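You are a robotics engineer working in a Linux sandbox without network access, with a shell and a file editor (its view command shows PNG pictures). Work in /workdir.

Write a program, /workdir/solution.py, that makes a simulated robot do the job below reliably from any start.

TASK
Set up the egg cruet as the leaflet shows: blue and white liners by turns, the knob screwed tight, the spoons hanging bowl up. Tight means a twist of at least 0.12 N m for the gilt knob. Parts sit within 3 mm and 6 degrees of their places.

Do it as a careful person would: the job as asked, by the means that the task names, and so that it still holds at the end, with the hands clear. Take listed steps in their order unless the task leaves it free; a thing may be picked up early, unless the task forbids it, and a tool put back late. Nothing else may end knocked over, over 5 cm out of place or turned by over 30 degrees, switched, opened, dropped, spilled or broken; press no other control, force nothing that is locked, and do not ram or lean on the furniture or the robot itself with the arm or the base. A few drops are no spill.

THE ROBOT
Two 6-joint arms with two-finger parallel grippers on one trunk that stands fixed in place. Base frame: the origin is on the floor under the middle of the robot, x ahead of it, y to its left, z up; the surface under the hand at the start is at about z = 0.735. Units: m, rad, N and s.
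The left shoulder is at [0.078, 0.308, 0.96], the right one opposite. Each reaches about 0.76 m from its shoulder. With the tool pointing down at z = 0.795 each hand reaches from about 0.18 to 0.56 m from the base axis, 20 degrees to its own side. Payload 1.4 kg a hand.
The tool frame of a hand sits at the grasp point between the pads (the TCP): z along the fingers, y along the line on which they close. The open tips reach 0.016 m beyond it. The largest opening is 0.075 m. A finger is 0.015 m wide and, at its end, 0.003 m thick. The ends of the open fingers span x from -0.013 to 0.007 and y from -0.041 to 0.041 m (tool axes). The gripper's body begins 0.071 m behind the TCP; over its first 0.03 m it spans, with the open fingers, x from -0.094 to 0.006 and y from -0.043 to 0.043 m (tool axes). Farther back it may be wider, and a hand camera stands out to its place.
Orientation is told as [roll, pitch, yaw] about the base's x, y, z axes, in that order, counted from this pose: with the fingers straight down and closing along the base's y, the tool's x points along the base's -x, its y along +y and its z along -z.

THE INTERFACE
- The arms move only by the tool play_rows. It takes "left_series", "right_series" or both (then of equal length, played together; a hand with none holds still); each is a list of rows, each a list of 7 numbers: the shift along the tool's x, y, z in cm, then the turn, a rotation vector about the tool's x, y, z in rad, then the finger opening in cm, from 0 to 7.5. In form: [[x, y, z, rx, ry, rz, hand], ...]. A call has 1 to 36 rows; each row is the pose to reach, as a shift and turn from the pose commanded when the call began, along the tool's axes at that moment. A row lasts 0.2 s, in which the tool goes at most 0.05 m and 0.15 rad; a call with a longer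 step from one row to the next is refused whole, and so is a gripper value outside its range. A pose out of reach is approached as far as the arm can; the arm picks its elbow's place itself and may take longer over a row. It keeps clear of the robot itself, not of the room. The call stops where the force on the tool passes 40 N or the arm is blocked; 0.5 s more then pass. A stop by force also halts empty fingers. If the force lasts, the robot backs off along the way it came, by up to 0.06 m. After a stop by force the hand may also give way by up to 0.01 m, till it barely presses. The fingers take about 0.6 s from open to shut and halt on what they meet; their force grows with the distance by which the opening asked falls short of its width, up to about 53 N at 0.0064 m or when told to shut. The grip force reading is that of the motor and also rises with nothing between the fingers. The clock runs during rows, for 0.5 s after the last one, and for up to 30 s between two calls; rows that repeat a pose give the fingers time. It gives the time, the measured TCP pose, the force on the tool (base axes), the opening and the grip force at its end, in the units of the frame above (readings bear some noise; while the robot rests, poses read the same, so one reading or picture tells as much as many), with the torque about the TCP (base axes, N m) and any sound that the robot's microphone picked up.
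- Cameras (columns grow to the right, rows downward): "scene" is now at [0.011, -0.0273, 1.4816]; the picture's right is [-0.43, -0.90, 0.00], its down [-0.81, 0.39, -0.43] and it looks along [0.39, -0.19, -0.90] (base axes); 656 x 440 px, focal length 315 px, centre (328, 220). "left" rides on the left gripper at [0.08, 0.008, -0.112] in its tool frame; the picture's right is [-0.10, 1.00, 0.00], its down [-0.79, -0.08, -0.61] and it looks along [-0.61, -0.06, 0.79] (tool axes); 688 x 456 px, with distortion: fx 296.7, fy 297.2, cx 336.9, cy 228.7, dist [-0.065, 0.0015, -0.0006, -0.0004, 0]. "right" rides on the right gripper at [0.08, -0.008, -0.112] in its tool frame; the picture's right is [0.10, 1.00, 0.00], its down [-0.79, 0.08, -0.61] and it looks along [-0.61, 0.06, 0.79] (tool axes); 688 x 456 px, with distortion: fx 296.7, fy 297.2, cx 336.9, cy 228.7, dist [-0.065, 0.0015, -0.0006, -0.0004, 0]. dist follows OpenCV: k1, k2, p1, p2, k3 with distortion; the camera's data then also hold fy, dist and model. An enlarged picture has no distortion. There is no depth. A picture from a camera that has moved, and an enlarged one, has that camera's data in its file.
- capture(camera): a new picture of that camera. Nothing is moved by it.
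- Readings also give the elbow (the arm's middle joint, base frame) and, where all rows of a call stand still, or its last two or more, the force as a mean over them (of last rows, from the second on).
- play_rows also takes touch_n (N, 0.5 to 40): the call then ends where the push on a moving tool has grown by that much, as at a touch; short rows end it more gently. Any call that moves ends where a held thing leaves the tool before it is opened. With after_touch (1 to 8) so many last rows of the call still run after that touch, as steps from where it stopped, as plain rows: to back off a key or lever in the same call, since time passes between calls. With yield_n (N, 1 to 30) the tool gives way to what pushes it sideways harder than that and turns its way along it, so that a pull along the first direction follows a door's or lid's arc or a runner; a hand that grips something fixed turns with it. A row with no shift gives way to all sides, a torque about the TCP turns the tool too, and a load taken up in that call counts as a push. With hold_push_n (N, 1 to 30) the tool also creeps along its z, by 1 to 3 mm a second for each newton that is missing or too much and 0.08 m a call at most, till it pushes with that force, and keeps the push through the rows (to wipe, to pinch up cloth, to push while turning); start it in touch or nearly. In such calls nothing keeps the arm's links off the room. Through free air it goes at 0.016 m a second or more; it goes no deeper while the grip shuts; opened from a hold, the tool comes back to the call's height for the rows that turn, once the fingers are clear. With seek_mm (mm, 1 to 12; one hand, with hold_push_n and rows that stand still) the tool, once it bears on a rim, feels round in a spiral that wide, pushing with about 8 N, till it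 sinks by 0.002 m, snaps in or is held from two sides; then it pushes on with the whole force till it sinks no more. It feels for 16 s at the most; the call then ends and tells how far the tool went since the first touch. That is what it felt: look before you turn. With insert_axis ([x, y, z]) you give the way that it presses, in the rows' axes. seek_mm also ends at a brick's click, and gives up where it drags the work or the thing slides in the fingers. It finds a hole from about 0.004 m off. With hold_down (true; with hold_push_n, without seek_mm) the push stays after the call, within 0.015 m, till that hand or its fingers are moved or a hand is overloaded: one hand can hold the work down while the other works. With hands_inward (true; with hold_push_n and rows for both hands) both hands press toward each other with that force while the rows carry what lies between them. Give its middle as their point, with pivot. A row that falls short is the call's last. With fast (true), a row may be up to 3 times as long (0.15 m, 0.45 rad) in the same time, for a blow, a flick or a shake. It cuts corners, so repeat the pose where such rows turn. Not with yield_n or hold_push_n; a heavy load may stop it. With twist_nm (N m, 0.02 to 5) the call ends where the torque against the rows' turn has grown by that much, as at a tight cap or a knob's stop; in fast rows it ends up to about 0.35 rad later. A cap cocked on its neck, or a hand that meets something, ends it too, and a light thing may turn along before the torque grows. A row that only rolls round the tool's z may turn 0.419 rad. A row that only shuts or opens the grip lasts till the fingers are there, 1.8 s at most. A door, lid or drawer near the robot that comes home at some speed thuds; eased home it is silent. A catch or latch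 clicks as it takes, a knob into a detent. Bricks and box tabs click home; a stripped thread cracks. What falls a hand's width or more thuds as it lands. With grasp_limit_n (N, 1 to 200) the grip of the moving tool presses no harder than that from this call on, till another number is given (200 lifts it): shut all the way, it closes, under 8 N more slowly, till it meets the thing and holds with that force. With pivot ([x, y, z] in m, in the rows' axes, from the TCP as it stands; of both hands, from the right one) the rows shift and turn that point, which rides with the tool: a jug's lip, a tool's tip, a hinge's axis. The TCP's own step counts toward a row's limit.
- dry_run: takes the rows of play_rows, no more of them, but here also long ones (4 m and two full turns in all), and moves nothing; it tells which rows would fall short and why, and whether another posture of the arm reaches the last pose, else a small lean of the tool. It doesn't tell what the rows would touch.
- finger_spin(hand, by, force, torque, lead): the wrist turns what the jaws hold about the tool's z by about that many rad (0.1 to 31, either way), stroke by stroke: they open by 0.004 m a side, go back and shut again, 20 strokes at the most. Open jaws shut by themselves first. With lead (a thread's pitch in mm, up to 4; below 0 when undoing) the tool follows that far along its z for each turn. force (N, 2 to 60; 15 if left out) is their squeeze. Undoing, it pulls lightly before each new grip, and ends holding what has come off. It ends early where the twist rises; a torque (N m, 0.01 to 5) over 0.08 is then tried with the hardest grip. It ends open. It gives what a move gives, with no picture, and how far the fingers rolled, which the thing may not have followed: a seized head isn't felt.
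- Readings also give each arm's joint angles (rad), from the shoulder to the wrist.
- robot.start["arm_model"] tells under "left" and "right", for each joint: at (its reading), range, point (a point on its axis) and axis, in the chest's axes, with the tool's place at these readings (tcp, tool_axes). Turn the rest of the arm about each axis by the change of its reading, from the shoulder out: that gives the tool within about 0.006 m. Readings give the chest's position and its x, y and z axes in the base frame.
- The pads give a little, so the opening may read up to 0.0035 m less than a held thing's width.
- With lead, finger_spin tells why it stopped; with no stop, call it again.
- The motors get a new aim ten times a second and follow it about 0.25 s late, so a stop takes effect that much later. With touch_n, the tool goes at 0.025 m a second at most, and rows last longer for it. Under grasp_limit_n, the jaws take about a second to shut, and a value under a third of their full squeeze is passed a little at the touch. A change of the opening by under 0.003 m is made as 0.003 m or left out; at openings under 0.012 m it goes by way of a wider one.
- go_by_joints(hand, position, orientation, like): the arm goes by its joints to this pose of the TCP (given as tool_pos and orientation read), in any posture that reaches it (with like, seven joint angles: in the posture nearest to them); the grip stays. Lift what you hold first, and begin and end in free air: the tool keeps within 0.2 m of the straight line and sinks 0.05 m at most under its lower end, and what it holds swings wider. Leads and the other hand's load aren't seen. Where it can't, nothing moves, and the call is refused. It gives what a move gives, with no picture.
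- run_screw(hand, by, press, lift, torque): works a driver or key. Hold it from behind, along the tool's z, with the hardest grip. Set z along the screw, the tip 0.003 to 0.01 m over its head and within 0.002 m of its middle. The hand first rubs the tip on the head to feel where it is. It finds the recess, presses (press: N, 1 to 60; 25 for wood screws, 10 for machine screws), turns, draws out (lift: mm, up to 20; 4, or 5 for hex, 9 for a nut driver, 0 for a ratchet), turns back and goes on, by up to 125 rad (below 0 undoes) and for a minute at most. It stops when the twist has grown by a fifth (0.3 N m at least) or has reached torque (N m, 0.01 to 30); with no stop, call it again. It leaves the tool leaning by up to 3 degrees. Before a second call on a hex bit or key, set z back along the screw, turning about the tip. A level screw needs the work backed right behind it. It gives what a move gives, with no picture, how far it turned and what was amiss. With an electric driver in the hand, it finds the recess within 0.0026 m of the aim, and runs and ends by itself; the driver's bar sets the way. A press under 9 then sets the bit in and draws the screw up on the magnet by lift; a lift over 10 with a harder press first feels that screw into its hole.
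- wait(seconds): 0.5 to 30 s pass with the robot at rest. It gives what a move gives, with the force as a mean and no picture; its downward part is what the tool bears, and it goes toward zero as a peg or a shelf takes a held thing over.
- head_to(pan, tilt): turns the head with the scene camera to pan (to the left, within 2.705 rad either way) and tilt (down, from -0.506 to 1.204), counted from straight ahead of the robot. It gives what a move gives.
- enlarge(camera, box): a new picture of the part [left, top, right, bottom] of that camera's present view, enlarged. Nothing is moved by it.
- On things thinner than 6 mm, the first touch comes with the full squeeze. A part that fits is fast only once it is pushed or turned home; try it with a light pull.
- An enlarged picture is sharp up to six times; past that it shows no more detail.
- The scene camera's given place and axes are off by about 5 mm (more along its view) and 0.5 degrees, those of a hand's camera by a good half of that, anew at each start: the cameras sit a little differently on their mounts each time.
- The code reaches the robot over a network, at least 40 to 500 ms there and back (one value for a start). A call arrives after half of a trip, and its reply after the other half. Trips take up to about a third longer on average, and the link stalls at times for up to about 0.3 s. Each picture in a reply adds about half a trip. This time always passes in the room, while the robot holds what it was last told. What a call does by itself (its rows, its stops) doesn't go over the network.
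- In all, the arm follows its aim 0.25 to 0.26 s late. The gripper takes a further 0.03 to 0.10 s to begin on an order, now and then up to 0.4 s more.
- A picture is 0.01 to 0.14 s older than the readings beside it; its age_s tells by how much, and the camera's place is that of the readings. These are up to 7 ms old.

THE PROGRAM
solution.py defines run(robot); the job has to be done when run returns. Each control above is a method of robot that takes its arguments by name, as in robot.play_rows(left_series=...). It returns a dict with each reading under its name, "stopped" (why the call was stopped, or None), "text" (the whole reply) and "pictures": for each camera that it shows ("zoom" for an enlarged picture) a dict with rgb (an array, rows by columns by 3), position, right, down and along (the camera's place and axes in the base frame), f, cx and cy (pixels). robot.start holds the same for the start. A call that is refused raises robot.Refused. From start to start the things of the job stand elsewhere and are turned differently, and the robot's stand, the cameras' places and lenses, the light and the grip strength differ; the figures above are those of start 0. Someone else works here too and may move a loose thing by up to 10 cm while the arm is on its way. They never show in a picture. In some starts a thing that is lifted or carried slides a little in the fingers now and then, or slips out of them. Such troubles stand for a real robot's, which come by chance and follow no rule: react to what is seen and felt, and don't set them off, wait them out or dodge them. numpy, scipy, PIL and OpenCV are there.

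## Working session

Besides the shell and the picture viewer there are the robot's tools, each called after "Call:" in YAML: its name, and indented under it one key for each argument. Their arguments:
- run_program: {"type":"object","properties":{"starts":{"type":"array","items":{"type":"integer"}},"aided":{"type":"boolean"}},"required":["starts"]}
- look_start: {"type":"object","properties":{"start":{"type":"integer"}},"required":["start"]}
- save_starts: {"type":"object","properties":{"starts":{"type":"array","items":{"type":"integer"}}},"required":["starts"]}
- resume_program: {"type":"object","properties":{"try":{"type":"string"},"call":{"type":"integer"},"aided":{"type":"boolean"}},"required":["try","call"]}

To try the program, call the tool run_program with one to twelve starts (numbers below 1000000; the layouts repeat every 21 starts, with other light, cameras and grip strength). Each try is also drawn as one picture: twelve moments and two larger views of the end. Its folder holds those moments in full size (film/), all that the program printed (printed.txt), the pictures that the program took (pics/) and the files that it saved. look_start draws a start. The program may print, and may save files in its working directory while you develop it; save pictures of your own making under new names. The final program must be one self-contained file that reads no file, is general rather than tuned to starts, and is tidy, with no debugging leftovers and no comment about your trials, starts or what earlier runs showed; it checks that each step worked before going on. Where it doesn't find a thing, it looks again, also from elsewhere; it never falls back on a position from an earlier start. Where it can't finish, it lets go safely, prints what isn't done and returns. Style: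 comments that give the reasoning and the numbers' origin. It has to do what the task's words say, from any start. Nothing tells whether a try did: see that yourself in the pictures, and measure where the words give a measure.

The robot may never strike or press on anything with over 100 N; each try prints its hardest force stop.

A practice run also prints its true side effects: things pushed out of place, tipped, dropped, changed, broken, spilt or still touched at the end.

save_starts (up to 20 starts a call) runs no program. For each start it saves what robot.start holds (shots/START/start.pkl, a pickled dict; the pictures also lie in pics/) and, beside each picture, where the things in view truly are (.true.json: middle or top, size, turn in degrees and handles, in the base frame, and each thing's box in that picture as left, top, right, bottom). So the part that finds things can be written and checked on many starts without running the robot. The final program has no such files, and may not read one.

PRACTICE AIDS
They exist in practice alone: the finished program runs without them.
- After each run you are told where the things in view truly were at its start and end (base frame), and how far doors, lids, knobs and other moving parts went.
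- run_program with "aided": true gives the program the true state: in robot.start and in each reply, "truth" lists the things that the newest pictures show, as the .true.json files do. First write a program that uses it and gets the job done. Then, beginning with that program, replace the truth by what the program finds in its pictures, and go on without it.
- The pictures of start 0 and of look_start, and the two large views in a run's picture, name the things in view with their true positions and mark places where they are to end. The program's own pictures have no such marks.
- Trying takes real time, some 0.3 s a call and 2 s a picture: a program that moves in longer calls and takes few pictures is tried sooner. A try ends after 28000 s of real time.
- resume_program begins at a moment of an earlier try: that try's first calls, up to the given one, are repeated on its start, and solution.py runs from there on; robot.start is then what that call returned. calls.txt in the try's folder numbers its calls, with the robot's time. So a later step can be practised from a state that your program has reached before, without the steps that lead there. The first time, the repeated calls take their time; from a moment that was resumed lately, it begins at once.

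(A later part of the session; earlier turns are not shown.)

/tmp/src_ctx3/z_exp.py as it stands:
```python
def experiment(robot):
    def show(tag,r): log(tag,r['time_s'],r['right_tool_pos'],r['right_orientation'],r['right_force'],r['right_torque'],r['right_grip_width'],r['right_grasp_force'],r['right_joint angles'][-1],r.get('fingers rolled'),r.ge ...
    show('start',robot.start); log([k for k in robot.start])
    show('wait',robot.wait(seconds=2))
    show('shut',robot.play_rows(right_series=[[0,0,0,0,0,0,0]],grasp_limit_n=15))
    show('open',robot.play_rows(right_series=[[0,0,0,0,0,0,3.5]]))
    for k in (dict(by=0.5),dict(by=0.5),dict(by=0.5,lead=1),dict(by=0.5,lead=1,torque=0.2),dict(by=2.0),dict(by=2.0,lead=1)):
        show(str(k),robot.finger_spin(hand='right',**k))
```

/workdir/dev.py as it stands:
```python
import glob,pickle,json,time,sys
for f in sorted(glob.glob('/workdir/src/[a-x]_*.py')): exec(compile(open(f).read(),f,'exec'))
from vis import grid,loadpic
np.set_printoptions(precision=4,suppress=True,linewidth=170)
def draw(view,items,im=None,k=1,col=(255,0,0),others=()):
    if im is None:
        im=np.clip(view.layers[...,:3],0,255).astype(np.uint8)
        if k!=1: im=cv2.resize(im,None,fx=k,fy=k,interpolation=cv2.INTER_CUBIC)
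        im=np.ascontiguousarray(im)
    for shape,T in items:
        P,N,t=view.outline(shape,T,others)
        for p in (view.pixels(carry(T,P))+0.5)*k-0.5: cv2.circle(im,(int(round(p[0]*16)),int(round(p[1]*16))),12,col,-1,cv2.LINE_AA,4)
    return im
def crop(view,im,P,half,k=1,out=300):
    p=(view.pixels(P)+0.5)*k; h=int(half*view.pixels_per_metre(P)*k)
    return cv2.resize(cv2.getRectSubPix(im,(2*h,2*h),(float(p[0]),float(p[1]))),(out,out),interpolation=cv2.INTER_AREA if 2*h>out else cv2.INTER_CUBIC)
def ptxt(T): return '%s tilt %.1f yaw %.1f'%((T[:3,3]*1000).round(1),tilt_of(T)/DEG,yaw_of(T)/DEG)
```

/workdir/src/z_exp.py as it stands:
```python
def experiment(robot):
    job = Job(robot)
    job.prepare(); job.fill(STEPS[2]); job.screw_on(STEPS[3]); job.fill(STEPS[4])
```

```bash
cd /workdir && for s in 3 4 12 14; do echo == $s; grep -h "knob\|NOTE\|ACROSS\|LEFT\|LINED\|HELD" runs/023_start$s/log.txt | awk '/TAKE knob/{f=1} f' | sed -E 's/^\[ *([0-9]+) +[0-9]+\] +/\1 /; s/ +/ /g' | cut -c1-135 | awk '{print} /not on its thread/{exit}' | tail -26; done
```

```text
== 3
111 NOTE put down
113 #81 knob 0.72 [ 0.4 -0.8 0.3] [ 0.3 -24.2 0.1]
113 #82 knob 0.73 [-0.5 0.1 0.7] [0.5 0.4 0.8]
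113 HELD [-0.1 -0.6 0.9] [-0.1 -0. 0.2] firm 0.74
114 LEFT 4.1
122 SURVEY missing {} new knob[ 474.7 -314.8 760.4] t91.1 y90
122 TAKE knob right cost 0.84 [ 474.7 -314.8 760.4] t91.1 y90 turn 0 pitch 55 -> [373.1 -56. 857.8] t0.0 y0 seat
124 #87 knob 0.68 [-1.5 2.2 -1.1] [-2. -0. -0.4]
124 #88 knob 0.68 [ 0.1 0. -1.3] [-2.1 0. -0.2]
124 #89 knob 0.37 [ -1.8 -2.9 -10.4] [ 0.2 0.1 -0. ]
124 #90 knob 0.69 [-23.4 24.1 -0.4] [-2.5 2.6 89.6]
124 #91 knob 0.72 [-0. -0. -0.6] [-1.8 -0. 0.1]
126 LEFT -0.5
135 #98 knob 0.55 [-3.2 -1.7 0.3] [-5.4 6.6 -0.4]
135 #99 ACROSS 0.32 [-2.1 -1.5 0.5] [-1.3 3.5 -0.6]
135 HELD [-1. 0.4 0.4] [-0.2 3.3 -0.9] firm 0.55
141 #106 knob 0.54 [ 2.3 2. -0.3] [ 1. -2.8 0.6]
141 #107 ACROSS 0.33 [-0.8 -0.7 0.5] [ 0.6 1.7 -0.5]
141 HELD [-0.1 -0.1 0.2] [ 0.6 1.1 -0.4] firm 0.51
143 LINED [-0.4 -0.1 9.8] [-0.1 -0.1 -0. ] target [0.8 0.5 0.4] [ 0.2 0.2 -0. ]
144 LEFT 2.1
147 #109 knob 0.79 [ 0.7 1.7 -0.6] [13.7 -1.4 0.1]
147 ENTER knob ok [-0.2 0.3 -0.6] [-0.5 -0.1 45.1] firm 0.75 play 0.0
155 #112 knob 0.58 [-4.8 4.3 -2.6] [15.2 5.9 -0.6]
155 knob knob OFF [-4.8 4.4 -3.3] [ 5.4 4.3 45.1] firm 0.39 play 0.0
155 NOTE Trying again: the knob is not on its thread.
== 4
94 TAKE knob right cost 0.12 [ 537.3 -534.3 746.2] t2.3 y0 turn -30 pitch 20 -> [ 422.3 -205.2 862. ] t0.0 y-0 seat
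96 #59 knob 0.46 [-1.8 2.4 5.3] [-0.4 -0.2 0. ]
96 #60 knob 0.48 [-2.6 2.7 2.5] [0.4 1.8 0. ]
96 #61 knob 0.32 [ 2.3 -7.6 15.1] [ -0.1 -0.3 -21.3]
96 #62 knob 0.33 [0.7 3.1 1. ] [-0.5 -1.6 6.5]
98 LEFT -1.4
107 #69 knob 0.53 [ 5.8 1.8 -4.8] [-1.3 5.4 0.1]
107 #70 ACROSS 0.30 [-3.9 -1.1 4.6] [ 2.3 -6.5 -0.1]
107 HELD [ 1.9 0.7 -0.2] [ 1. -1.1 0. ] firm 0.39
113 #77 knob 0.53 [ 1.4 1.1 -2.8] [-1.4 4.6 0.1]
113 #78 ACROSS 0.32 [-1.9 -0.6 3.3] [ 1. -4.1 0.2]
113 HELD [-0.5 0.5 0.5] [-0.4 0.5 0.3] firm 0.44
116 LINED [0.5 0.7 9.2] [-0.1 -0.1 -0.2] target [ 3.2 1.5 -0.1] [-0.1 0. -0. ]
117 LEFT 1.9
120 #80 knob 0.54 [ 0.8 -0.2 1.5] [12.2 -2.4 0.3]
120 ENTER knob ok [-0. -0.2 1.3] [ 0. -0.2 45. ] firm 0.50 play 4.7
128 #83 knob 0.61 [-0.2 7.1 -1.1] [26. 0.3 -0. ]
128 knob knob OFF [-0.3 7.1 0.2] [13.4 -5. 43.9] firm 0.41 play 4.7
128 NOTE Trying again: the knob is not on its thread.
== 12
124 #83 knob 0.37 [-1.1 -2.3 -5.8] [-0.1 0.2 -0. ]
124 #84 knob 0.76 [-22.4 24.2 4.6] [-2.9 3. 89.5]
124 #85 knob 0.74 [ 0. -0. -0.6] [-1.6 -0. -0.1]
126 LEFT -1.1
129 NOTE Trying again: the knob has slipped out of the fingers.
137 SURVEY missing {} new knob[ 422.5 -370.4 761. ] t86.4 y-82
137 TAKE knob right cost 0.74 [ 422.5 -370.4 761. ] t86.4 y-82 turn 0 pitch 50 -> [ 323.6 -143.7 860.7] t0.0 y1 seat
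139 #91 knob 0.49 [1.4 0.5 4.1] [-0.1 -0.1 -1.6]
139 #92 knob 0.56 [ 1.1 0.1 -0.3] [-0.1 0.1 -2.5]
139 #93 knob 0.55 [ 1.1 -4.4 -7.3] [ 0.2 -0.1 -0. ]
139 #94 knob 0.57 [-22.2 22.4 5.8] [ 0.1 -0.1 93.1]
139 #95 knob 0.56 [ 0. -0. -0.6] [-0.6 -0. -0.1]
141 LEFT -0.1
150 #102 knob 0.60 [2. 5.6 0.7] [ 8.3 -3.5 -0.3]
150 #103 ACROSS 0.33 [-0.6 -1.8 0.4] [ 0.6 -1.3 0.1]
150 HELD [1.4 3.7 1.1] [ 8.9 -4.7 -0.1] firm 0.52
156 #110 knob 0.60 [ 0. 1.7 -0.9] [-7. 5.9 -1. ]
156 #111 ACROSS 0.33 [-0.7 -1.1 1. ] [ 8.7 -3. -0.9]
156 HELD [-0.7 0.6 0.1] [ 1.8 3. -1.6] firm 0.49
157 LINED [ 0.5 0.1 13.8] [ 0.5 -0.1 -0.2] target [1.9 0. 0.8] [ 0.2 -0.1 0.3]
158 LEFT 1.5
161 #113 knob 0.49 [ 0.5 -2. -1.4] [ 0.3 1.3 -0.3]
161 ENTER knob ok [-0.1 0.3 -0.8] [-0.6 0.1 60.2] firm 0.39 play 0.1
169 #116 knob 0.56 [-2.6 3.6 -2.7] [13.7 2.7 -0.3]
169 knob knob OFF [-2.5 3.6 -3.5] [ 3. 1.5 60.1] firm 0.26 play 0.1
169 NOTE Trying again: the knob is not on its thread.
== 14
102 NOTE put down
104 #67 knob 0.42 [-0.7 -2.5 -2.6] [ 2.5 0.1 -0.3]
104 #68 knob 0.49 [0. 2.1 1.3] [ 1.3 -0.2 3. ]
104 HELD [-0.5 0.3 -0.9] [0.1 0. 0.1] firm 0.48
105 LEFT 5.5
114 SURVEY missing {} new knob[ 446.3 -411. 747.8] t91.4 y89
114 TAKE knob right cost 1.13 [ 446.3 -411. 747.8] t91.4 y89 turn 0 pitch 60 -> [ 473.5 -105.8 852.5] t0.0 y-0 seat
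116 #76 knob 0.63 [-8.8 7.4 7.4] [-2.6 0. 1.6]
116 #77 knob 0.75 [-0.2 -0. -0.5] [-2.2 -0.1 0.5]
116 #78 knob 0.34 [-8.2 2.5 -8.6] [-0.1 -0.1 0. ]
116 #79 knob 0.77 [-30.1 29.2 1.5] [-2.6 2.6 90.1]
116 #80 knob 0.76 [-0. -0. -0.8] [-1.9 -0. 0. ]
118 LEFT 0.4
127 #87 knob 0.75 [6. 4. 0.] [ 2.3 -4.4 -0. ]
127 #88 ACROSS 0.33 [-6.4 -5.5 -0.5] [-6.2 5.6 0.5]
127 HELD [-0.5 -1.5 -0.5] [-3.9 1.2 0.6] firm 0.55
133 #95 knob 0.47 [-1.7 -1.3 -0.1] [-2.5 1.8 0.5]
133 #96 ACROSS 0.33 [ 0.1 -0.2 0.1] [-0.5 -0.3 0.1]
133 HELD [-0. -0.2 0.1] [-0.7 -0.6 0.2] firm 0.48
134 LINED [-0.4 0. 11.4] [-0.1 -0.1 -0.3] target [-1. -2. 1.] [ 0.2 -0.3 -0.7]
135 LEFT 1.2
138 #98 knob 0.71 [ 0.7 -1.1 -0.3] [ 5. 6.5 -0.4]
138 ENTER knob ok [ 0.1 0.1 -0.7] [ 0.3 0.4 30. ] firm 0.60 play -0.2
146 #101 knob 0.54 [-4.1 5.2 -2.7] [18.1 6.8 -0.9]
146 knob knob OFF [-4.1 5.2 -3.5] [ 7.7 5.1 30.1] firm 0.37 play -0.2
146 NOTE Trying again: the knob is not on its thread.
```

```bash
cd /workdir && python rec.py 023_start3 112 112r 107 109 && cp pics/r.png pics/r1.png;  python rec.py 023_start4 83 83r 78 77
```

```text
(no output)
```

View /workdir/pics/r1.png

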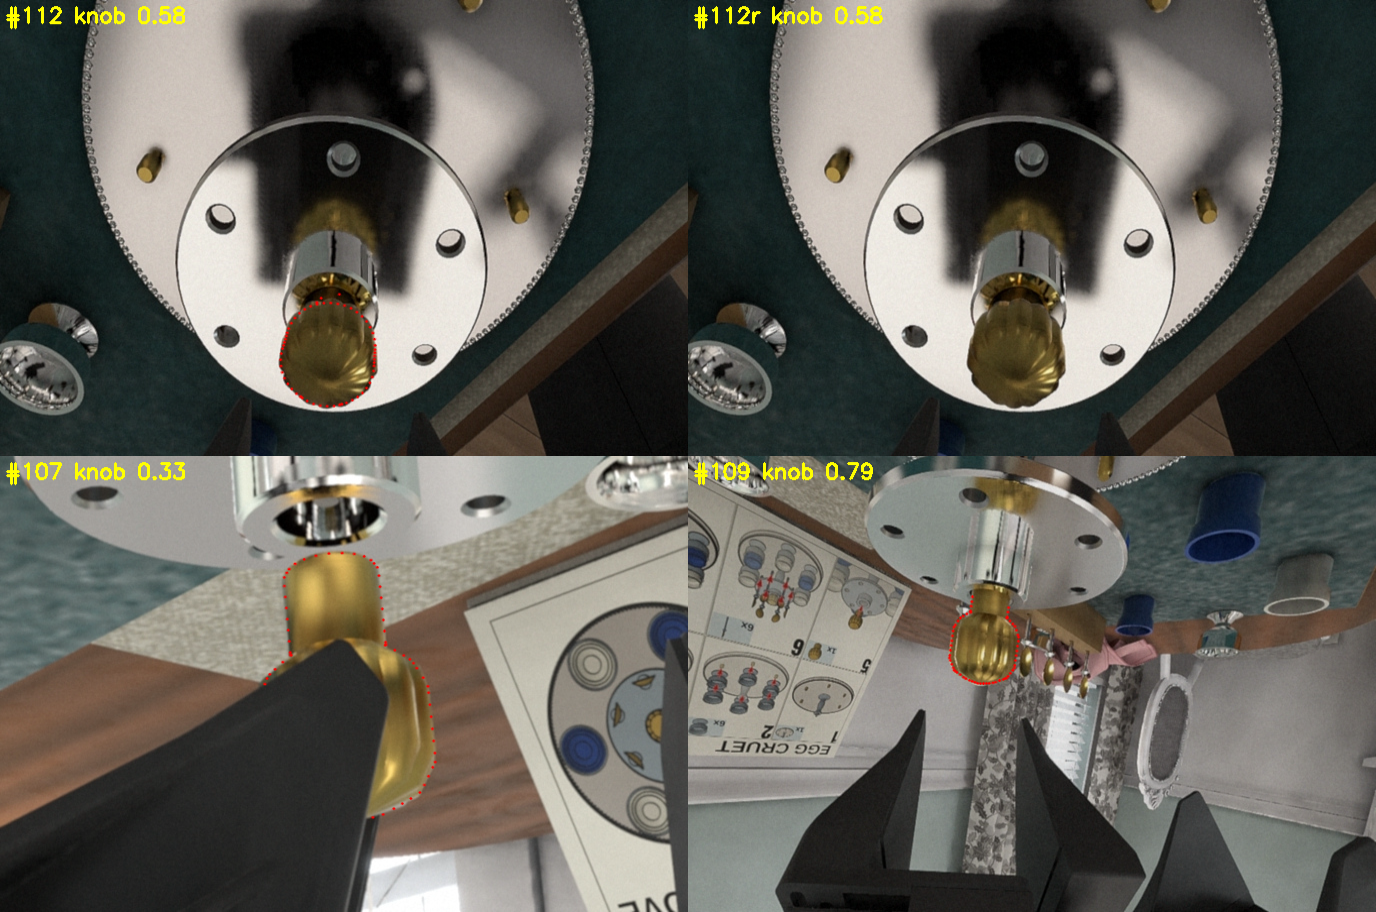

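View /workdir/pics/r.png

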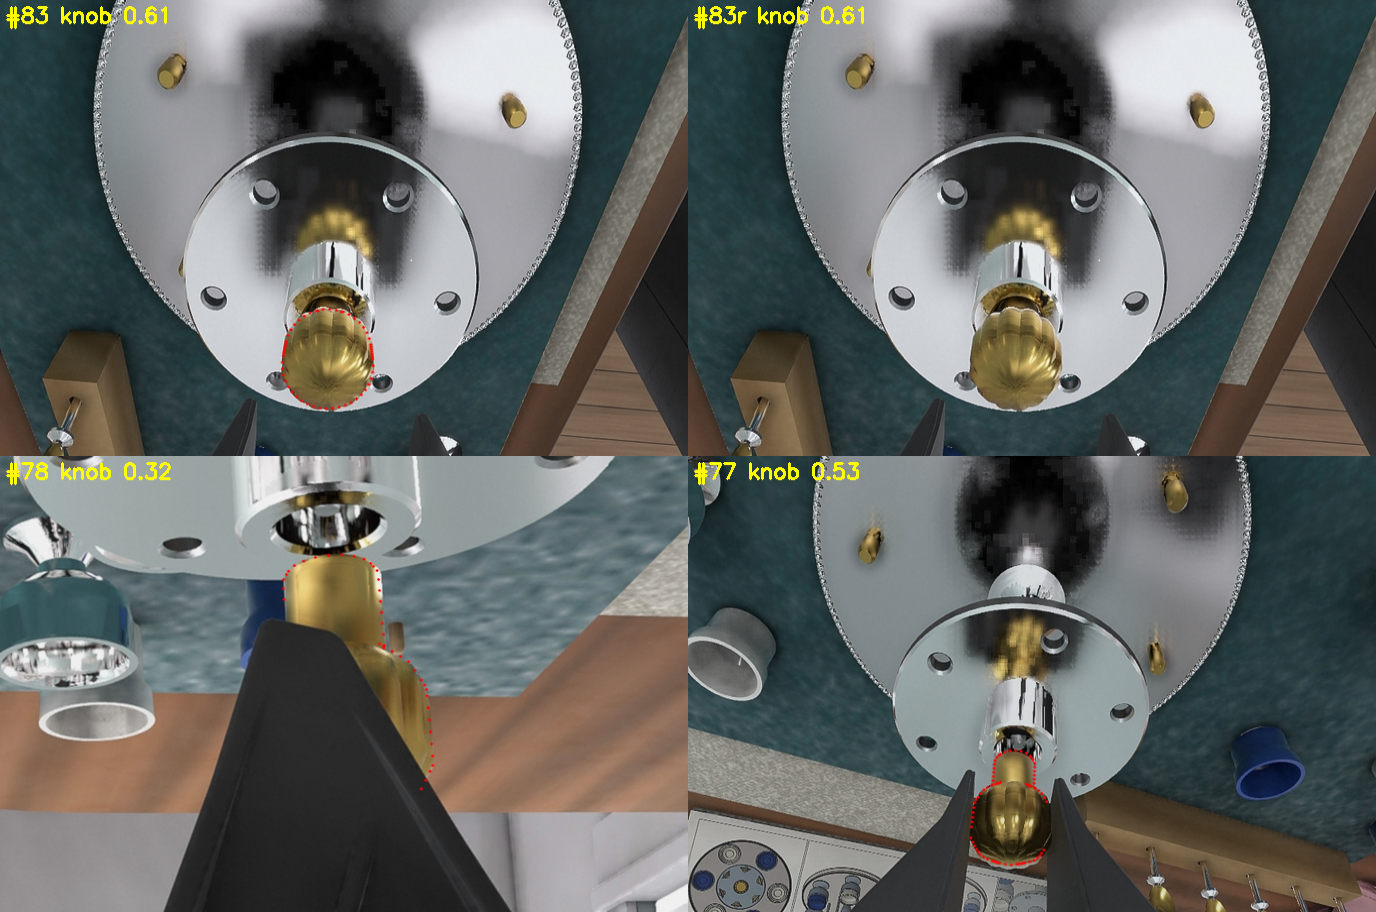

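```bash
cd /workdir && ls && wc -l src/* && cat mk.sh
```

```text
__pycache__
ba.pkl
ba.py
ba2.py
ba3.py
base.py
brief.py
dev.py
dims.py
ed.py
fake.py
feas.py
fr.py
gm.py
grid.py
ids.py
kcal.py
kin.py
kmap.py
lag.pkl
mk.sh
mont.py
pics
prof.py
rec.pkl
rec.py
runs
seg.sh
sh.py
shots
shots.pkl
solution.py
src
start0
t1.py
t10.py
t11.py
t12.py
t13.py
t2.py
t3.py
t4.py
t5.py
t6.py
t7.py
t8.py
t9.py
tab.py
vis.py
z_exp_screw.py
   172 src/a_core.py
   241 src/b_shapes.py
   260 src/c_vision.py
   309 src/d_survey.py
   234 src/e_arm.py
   206 src/f_plan.py
   450 src/g_job.py
   101 src/z_dev.py
     3 src/z_exp.py
  1976 total
#!/bin/bash
cd /workdir; cat src/[a-x]_*.py > solution.py
[ "$1" = final ] || cat src/z_dev.py >> solution.py
[ "$1" = exp ] && cat src/z_exp.py >> solution.py
python -m py_compile solution.py; wc -l solution.py
```

```bash
cd /workdir && cat src/a_core.py src/b_shapes.py
```

```text
from collections import Counter, namedtuple
from contextlib import suppress
from functools import cache, cached_property
from itertools import product

import cv2
import numpy as np
from scipy.optimize import least_squares, linear_sum_assignment
from scipy.spatial import ConvexHull, cKDTree
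from scipy.spatial.transform import Rotation

MM = 1e-3
DEG = np.pi / 180
UP = np.array([0.0, 0.0, 1.0])
FINGERS_DOWN = np.diag([-1.0, 1.0, -1.0])  # the tool's axes at orientation [0, 0, 0]


class Trouble(Exception):
    """A step did not work out; the text says what was seen or felt."""


class NotFound(Trouble):
    """A part that is needed has not been seen anywhere."""


# ---------------------------------------------------------------- poses (4 x 4 matrices)

def pose(position=(0, 0, 0), rotation=np.eye(3)):
    T = np.eye(4)
    T[:3, :3], T[:3, 3] = rotation, position
    return T


def turn(rotvec):
    return Rotation.from_rotvec(np.array(rotvec, float)).as_matrix()


def rotvec(R):
    return Rotation.from_matrix(np.array(R)).as_rotvec()


def inv(T):
    return np.linalg.inv(T)


def carry(T, points):
    """The points of a frame, told in the frame that T is told in."""
    return np.asarray(points) @ T[:3, :3].T + T[:3, 3]


def shifted(T, shift):
    return pose(T[:3, 3] + shift, T[:3, :3])


def nudged(T, change):
    """T after a shift change[:3] and a turn change[3:] about its own origin, in outer axes."""
    return pose(T[:3, 3] + change[:3], turn(change[3:]) @ T[:3, :3])


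def swung(T, point, rotvec_):
    """T turned about an axis through the point, in outer axes."""
    return pose(point, turn(rotvec_)) @ shifted(T, -point)


def difference(A, B):
    """The change by which nudged(B, change) is A."""
    return np.r_[A[:3, 3] - B[:3, 3], rotvec(A[:3, :3] @ B[:3, :3].T)]


def tilt_of(T):
    return float(np.arccos(np.clip(T[2, 2], -1, 1)))


def yaw_of(T):
    return float(np.arctan2(T[1, 0], T[0, 0]))


def wrap(angle, period=2 * np.pi):
    return (angle + period / 2) % period - period / 2


def leaning(yaw, pitch):
    """Tool axes that close level, face along yaw and point that way by pitch."""
    return turn(yaw * UP) @ turn([0, -pitch, 0]) @ FINGERS_DOWN


def aligned(T, like):
    """T turned about its own axis to the turn that `like` has."""
    return T @ spun(yaw_of(inv(T) @ like))[0]


def polar(radius, angle, z=0.0):
    return np.stack(np.broadcast_arrays(radius * np.cos(angle), radius * np.sin(angle), z), -1)


def flat(vector):
    return np.linalg.norm(np.asarray(vector)[..., :2], axis=-1)


def unit(vector):
    return vector / np.linalg.norm(vector, axis=-1, keepdims=True)


def spun(angles):
    """Poses turned about z by each of the angles."""
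    T = np.tile(np.eye(4), (np.size(angles), 1, 1))
    T[:, :3, :3] = turn(np.outer(angles, UP))
    return T


def angle_about(axis, u, v):
    """The turn about the axis that brings u into line with v."""
    return np.arctan2(np.cross(u, v) @ axis, np.sum(u * v, -1) - (u @ axis) * (v @ axis))


# ---------------------------------------------------------------- the arm's kinematics

class Chain:
    """One arm as robot.start["arm_model"] gives it; works on many postures at once. The joints are
    a swivel, three parallel hinges, a side hinge and a roll whose axis meets that of the last."""

    JOINTS = [0, 1, 3, 4, 5, 6]  # the third of the seven listed joints does not move

    def __init__(self, start, side, offsets=0.0, footing=np.eye(4)):
        model = start["arm_model"][side]
        chest = footing @ pose(start["chest position"], np.array(start["chest axes"]).T)
        self.zero = np.array(model["at"])[self.JOINTS] - offsets
        self.low, self.high = np.array(model["range"])[self.JOINTS].T
        self.points = carry(chest, np.array(model["point"])[self.JOINTS])
        axes = np.array(model["axis"])[self.JOINTS] @ chest[:3, :3].T
        self.axes = axes / np.linalg.norm(axes, axis=1, keepdims=True)
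        self.tool = chest @ pose(model["tcp"], turn(rotvec(np.array(model["tool_axes"]).T)))

    def forward(self, q):
        q = np.atleast_2d(q)
        T = np.tile(np.eye(4), (len(q), 1, 1))
        for axis, point, angle in zip(self.axes, self.points, (q - self.zero).T):
            joint = np.tile(np.eye(4), (len(q), 1, 1))
            joint[:, :3, :3] = turn(angle[:, None] * axis)
            joint[:, :3, 3] = point - joint[:, :3, :3] @ point
            T = T @ joint
        return T @ self.tool

    def inverse(self, goals):
        """The elbow-up posture for each goal, or the nearest one that the joints allow, and the
        reserve (m) to the end of reach or of a joint's range (below 0: the goal is missed)."""
        swivel, hinge, _, _, side, roll = self.axes
        base, shoulder, elbow, wrist, on_side, on_roll = self.points
        centre = on_roll + roll * ((on_side - on_roll) @ roll)
        motion = np.reshape(goals, (-1, 4, 4)) @ inv(self.tool)
        moved = motion[:, :3, :3] @ centre + motion[:, :3, 3]
        q0 = angle_about(swivel, np.cross(hinge, UP), moved - base)
        back = turn(-q0[:, None] * swivel)
        R, moved = back @ motion[:, :3, :3], (back @ (moved - base)[..., None])[..., 0] + base
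        # Only the side hinge can take the roll axis out of the plane of the three hinges.
        way = np.sign(np.cross(side, roll) @ hinge)
        q4 = way * (np.arcsin(np.clip(R @ roll @ hinge, -1, 1)) - np.arcsin(roll @ hinge))
        bent = turn(q4[:, None] * side)
        pitch = angle_about(hinge, bent @ roll, R @ roll)
        q5 = angle_about(roll, hinge @ R, hinge @ bent)
        span = moved - turn(pitch[:, None] * hinge) @ (centre - wrist) - shoulder
        upper, lower = (np.linalg.norm(np.cross(v, hinge)) for v in (elbow - shoulder, wrist - elbow))
        distance = np.linalg.norm(np.cross(span, hinge), axis=1)
        longest = upper + lower - 4 * MM  # the joints get too quick where the arm is straight
        cosine = (np.minimum(distance, longest) ** 2 - upper ** 2 - lower ** 2) / (2 * upper * lower)
        bend = np.arccos(np.clip(cosine, -1, 1)) - angle_about(hinge, elbow - shoulder, wrist - elbow)
        q1 = angle_about(hinge, elbow - shoulder + turn(bend[:, None] * hinge) @ (wrist - elbow), span)
        q = self.zero + np.c_[q0, q1, bend, pitch - q1 - bend, q4, q5]
        q = wrap(q - (self.low + self.high) / 2) + (self.low + self.high) / 2
        to_stop = np.minimum(q - self.low, self.high - q).min(1) - 0.02
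        reserve = np.minimum(longest - distance, 0.15 * to_stop)  # 0.15 m: about the hand's length
        return np.clip(q, self.low + 0.02, self.high - 0.02), reserve


# ---------------------------------------------------------------- solids that shapes are made of

PLAIN, GILT, DARK = range(3)  # an edge is any change of colour, the end of gilt or the end of black


def along(a, b, spacing):
    """The middles of equal stretches from a to b, none longer than spacing."""
    count = int(np.ceil(np.linalg.norm(b - a) / spacing))
    return a + (np.arange(count)[:, None] + 0.5) / count * (b - a)


class Lathe:
    """A turned solid. Its section is listed as (r, z) in mm, from the axis round the outside and
    back. Pictures show the circles of the corners `rims`, the sides of the faces `flanks`, and the
    corners `contours` where they are on the silhouette. Gilt solids show their whole silhouette."""

    CELL = 0.2 * MM

    def __init__(self, section, rims=(), flanks=(), contours=None, tint=PLAIN):
        self.section, self.tint = np.array(section, float) * MM, tint
        run = np.diff(self.section, axis=0)
        self.normals = run[:, ::-1] * [1, -1] / np.linalg.norm(run, axis=1, keepdims=True)
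        self.rims, self.flanks = rims, range(len(run)) if tint == GILT else flanks
        self.contours = contours or range(1, len(run) if tint == GILT else 0)
        self.low, self.high = self.section[:, 1].min(), self.section[:, 1].max()
        self.radius = self.section[:, 0].max()
        cells = np.round((self.section - [0, self.low]) / self.CELL).astype(np.int32)
        self.filled = cv2.fillPoly(np.zeros(cells.max(0)[::-1] + 2, np.uint8), [cells], 1)

    def surface(self, spacing):
        rings = np.vstack([along(a, b, spacing) for a, b in zip(self.section, self.section[1:])]
                          + [self.section])
        return np.vstack([polar(r, np.linspace(0, 2 * np.pi, int(7 * r / spacing) + 2), z)
                          for r, z in rings])

    def edges(self, eye, spacing):
        """Points on the edges seen from eye, the edges' directions and the outward normals."""
        bearing, found = np.arctan2(eye[1], eye[0]), [np.zeros((0, 9))]
        for i in (*self.rims, *self.contours):
            (r, z), faces = self.section[i], self.normals[[i - 1, i % len(self.normals)]]
            count = int(np.clip(2 * np.pi * r / spacing, 16, 160))
            angle = bearing + np.arange(count) * 2 * np.pi / count
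            if i in self.contours:  # on the silhouette one face is turned to the eye, one away
                front = [np.sum(polar(a, angle, b) * (eye - polar(r, angle, z)), 1) > 0
                         for a, b in faces]
                angle = angle[front[0] != front[1]]
            out = faces.sum(0) / np.linalg.norm(faces.sum(0))
            found.append(np.c_[polar(r, angle, z), polar(1, angle + np.pi / 2),
                               polar(out[0], angle, out[1])])
        for i in self.flanks:
            a, b = self.normals[i]
            r, z = along(*self.section[i:i + 2], spacing).T
            cosine = (a * r + b * (z - eye[2])) / (a * flat(eye) + 1e-12)  # where sight grazes
            r, z, cosine = (v[np.abs(cosine) < 0.97] for v in (r, z, cosine))
            for angle in (bearing + np.arccos(cosine), bearing - np.arccos(cosine)):
                found.append(np.c_[polar(r, angle, z), polar(-b, angle, a), polar(a, angle, b)])
        return np.split(np.vstack(found), 3, axis=1)

    def hides(self, points, eye):
        ray = eye - points
        with np.errstate(all="ignore"):  # the stretch of each ray inside the bounding cylinder
            ends = (np.array([[self.low], [self.high]]) - points[:, 2]) / ray[:, 2]
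            middle = -np.sum(points[:, :2] * ray[:, :2], 1) / flat(ray) ** 2
            half = np.sqrt(middle ** 2 + (self.radius ** 2 - flat(points) ** 2) / flat(ray) ** 2)
            first = np.maximum(np.maximum(ends.min(0), middle - half), 0)
            last = np.minimum(np.minimum(ends.max(0), middle + half), 1)
        hidden = first < last
        steps = np.linspace(first[hidden], last[hidden], 40, axis=1)[..., None]
        inside = points[hidden, None] + steps * ray[hidden, None]
        hidden[hidden] = self.filled[np.round((inside[..., 2] - self.low) / self.CELL).astype(int),
                                     np.round(flat(inside) / self.CELL).astype(int)].any(1)
        return hidden


class Block:
    """A convex solid round the given corners (mm). Pictures show the `lines`: (from, to, outward)."""

    def __init__(self, corners, lines=(), tint=PLAIN):
        self.corners, self.tint = np.array(corners, float) * MM, tint
        self.hull = ConvexHull(self.corners)
        self.lines = np.reshape(lines, (-1, 3, 3)) * [[MM], [MM], [1]]

    def surface(self, spacing):
        points = [self.corners]
        for a, b, c in self.corners[self.hull.simplices]:
            count = int(max(map(np.linalg.norm, (b - a, c - a, c - b))) / spacing) + 1
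            i, j = np.tril_indices(count + 1)
            points.append(a + (np.outer(i, b - a) + np.outer(j, c - b)) / count)
        return np.vstack(points)

    def edges(self, eye, spacing):
        found = [np.r_[point, b - a, out] for a, b, out in self.lines
                 for point in along(a, b, spacing)]
        return np.split(np.reshape(found, (-1, 9)), 3, axis=1)

    def hides(self, points, eye):
        normals, offsets = self.hull.equations[:, :3], self.hull.equations[:, 3]
        rise = (eye - points) @ normals.T + 1e-12
        crossing = -(points @ normals.T + offsets) / rise
        first = np.where(rise < 0, crossing, 0).max(1, initial=0)
        return first < np.where(rise > 0, crossing, 1).min(1, initial=1)


def box(xs, ys, zs):
    return [(x, y, z) for x in xs for y in ys for z in zs]


class Shape:
    """Solids, each with the (possibly stretching) transform that puts it in the shape's frame."""

    def __init__(self, name, pieces):
        self.name = name
        self.pieces = [p if isinstance(p, tuple) else (p, np.eye(4)) for p in pieces]

    @cached_property
    def cloud(self):
        return self.surface(1.5 * MM)

    @cached_property
    def middle(self):
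        return self.cloud.mean(0)

    def surface(self, spacing):
        points = np.vstack([carry(T, solid.surface(spacing)) for solid, T in self.pieces])
        return points[np.unique(np.round(points / (0.7 * spacing)), axis=0, return_index=True)[1]]

    def at(self, T):
        return [(solid, T @ place) for solid, place in self.pieces]


# ---------------------------------------------------------------- the things of the job
# All sizes are in mm, measured on pictures from several sides and rounded. Each thing's frame has
# its origin in the middle of its foot and z up its axis; the stand's origin is on top of its plate.

MAT, TABLE = -16 * MM, -24 * MM  # their heights, from the top of the plate
PEG_PLACES = [pose(polar(78 * MM, (30 + 60 * k) * DEG)) for k in range(6)]
HOLE_PLACES = list(spun(np.arange(6) * 60 * DEG) @ pose([-40 * MM, 0, 0]))  # x points inward

PLATE = Lathe([(0, -16), (110.5, -16), (110.5, -8), (104, 1.2), (101, 0), (0, 0)], rims=[3])
POST = Lathe([(0, 0), (20, 0), (19, 3), (7, 13), (10, 35), (7, 72), (13, 83), (13, 85), (7, 85),
              (7, 91), (3, 91), (3, 101), (0, 101)])
PEG = Lathe([(0, 2), (3.5, 2), (3.5, 10.5), (2.5, 12), (0, 12)], contours=[2, 3], tint=GILT)
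STAND = Shape("stand", [PLATE, POST] + [(PEG, place) for place in PEG_PLACES])

CUP = Shape("cup", [Lathe(
    [(0, 0), (18.2, 0), (18.2, 1.6), (10.5, 6), (7.5, 12), (7.5, 16.5), (13, 19), (18, 23),
     (21.6, 28), (21.6, 40.5), (22.6, 41.5), (22.6, 42.8), (19.4, 42.8), (19, 28), (0, 24)],
    rims=[2, 11, 12], flanks=[8])])
LINER = Lathe([(0, 0), (17.2, 1.3), (17.9, 20.6), (20, 24.8), (20.6, 34.8), (18.2, 34.8), (16, 4),
               (0, 3)], rims=[1, 4, 5], flanks=[1, 2, 3])
BLUE_LINER, WHITE_LINER = Shape("blue liner", [LINER]), Shape("white liner", [LINER])

DISC = Lathe([(0, 0), (50, 0.9), (49.8, 5), (14, 5), (14, 18.8), (8.4, 18.8), (8.4, 6), (0, 6)],
             rims=[1, 2, 4, 5])
HOLE = Lathe([(0, 4), (3.4, 4), (3.4, 5), (0, 5)], rims=[2])
RING = Shape("ring", [DISC] + [(HOLE, place) for place in HOLE_PLACES])

BORE = Lathe([(0, 0), (3.4, 0), (3.4, 0.5), (0, 0.5)], rims=[1])
KNOB = Shape("knob", [BORE, Lathe(
    [(0, 0), (7, 0), (7.6, 0.9), (7.6, 13.9), (11.8, 17.6), (13.5, 21.1), (13.5, 32.8), (11.1, 36.9),
     (6.3, 39.5), (0, 41.1)], tint=GILT)])

# The tip mirrors whatever lies behind it, so the outline is that of the stem and the collar.
HANDLE = Lathe([(0, 0), (2.4, 3.6), (2.4, 7.6), (2.15, 12), (2.15, 72), (6.25, 72), (6.25, 74),
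                (2.55, 77.2), (2.55, 80.6), (0, 80.6)], rims=[6, 7], flanks=[1, 2, 3], contours=[5])
BOWL = Lathe([(0, 0), (3.9, 0.5), (7.2, 1.6), (9.4, 2.8), (11, 3.9), (11, 4.5), (0, 4.5)], tint=GILT)
SPOON = Shape("spoon", [HANDLE, (BOWL, pose(np.array([2.2, 0, 95.3]) * MM,  # a dish drawn out long
                                            [[0, 0, -1], [0, 1, 0], [1.43, 0, 0]]))])


def border(corners):
    """The sides of a flat face as lines of a Block."""
    corners = np.array(corners, float)
    return [(a, b, a + b - 2 * corners.mean(0)) for a, b in zip(corners, np.roll(corners, 1, 0))]


SLOT_PLACES = [pose([0, (k - 2.5) * 50 * MM, 0]) for k in range(6)]
RACK = Shape("rack", [Block(
    box((-14, 14), (-139, 139), (0, 46)),
    border([(-14, -139, 46), (-14, 139, 46), (14, 139, 46), (14, -139, 46)])
    + [((-14, -139, 0), (-14, 139, 0), (-1, 0, 0))])]
    + [(HOLE, shifted(place, 41 * MM * UP)) for place in SLOT_PLACES])
FULL_RACK = Shape("rack", RACK.pieces + [piece for slot in SLOT_PLACES for piece in SPOON.at(slot)])
LEAFLET = Shape("leaflet", [(Block(
    box((0, 3), (-214, 214), (0, 303)),
    border([(0, -214, 0), (0, 214, 0), (0, 214, 303), (0, -214, 303)])),
    pose(rotation=turn([0, 40 * DEG, 0])))])

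# The leaflet's steps, in its order. A seat is a pose on the stand and the depth over which the part
# slides onto it. The knob's seat is where its thread starts.
Seat = namedtuple("Seat", "shape place entry")
STEPS = [
    [Seat(CUP, place, 12 * MM) for place in PEG_PLACES],
    [Seat((BLUE_LINER, WHITE_LINER)[k % 2], shifted(place, 24 * MM * UP), 19 * MM)
     for k, place in enumerate(PEG_PLACES)],
    [Seat(RING, pose(85 * MM * UP), 16 * MM)],
    [Seat(KNOB, pose(97 * MM * UP), 5 * MM)],
    [Seat(SPOON, shifted(place, 18 * MM * UP), 72 * MM) for place in HOLE_PLACES],
]
SEATS = sum(STEPS, [])
KIT = Counter(seat.shape for seat in SEATS)


# ---------------------------------------------------------------- the hand, in its tool frame

def finger(way):
    """One finger (way: 1 or -1 along y) with the jaws shut; its lines are the outline that the
    hand's camera sees round the tip."""
    corners = [(x, way * y, z) for z, back, thick in ((16, -5, 3), (0, -17, 5), (-12, -26, 7))
               for x in (back, 7) for y in (0, thick)]
    lines = [((3.6, 0, 14.9), (-5.5, 0, 14.4), (0, -1, 0)), ((-5.5, 0, 14.4), (-24.7, 0, -10), (0, -1, 0)),
             ((5, 0.3, 16.7), (5, 2.3, 16.7), (0, 0, 1)), ((7, 2.4, 13), (7, 6.2, -8), (0, 1, 0))]
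    root = [(x, way * y, z) for z, back, thick in ((-12, -26, 7), (-58, -82, 30))
            for x in (back, 6) for y in (0, thick)]
    return Block(corners), Block(root), Block(box((0, 1), (0, 1), (-90, -91)), np.array(lines) * [1, way, 1], DARK)


FINGERS = {way: finger(way) for way in (1, -1)}
PALM = [Block(box((-94, 6), (-52, 52), (-100, -60))),
        (Lathe([(0, -260), (42, -260), (42, -190), (31, -170), (31, -100), (0, -100)]),
         pose([-44 * MM, 0, 0])),  # the gripper's motor and the wrist, round the roll axis
        Block(box((-15, 70), (-18, 18), (-138, -112))),  # the camera's bracket
        Block(box((62, 114), (-30, 30), (-146, -100)))]  # the camera, on either hand


@cache
def hand_shape(millimetres):
    """The hand with its jaws open by so many mm."""
    return Shape("hand", PALM + [(block, pose([0, way * millimetres * MM / 2, 0]))
                                 for way in FINGERS for block in FINGERS[way][:2]])


def finger_lines(opening):
    return Shape("fingers", [(FINGERS[way][2], pose([0, way * opening / 2, 0])) for way in FINGERS])


# The robot's own deck and the foot of an arm, in the base frame.
DECK = Shape("deck", [Block(box((-100, 165), (-420, 420), (850, 860)))]
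             + [(Lathe([(0, 860), (48, 860), (48, 1000), (0, 1000)]), pose([0.06, y, 0])) for y in (0.3, -0.3)])
```

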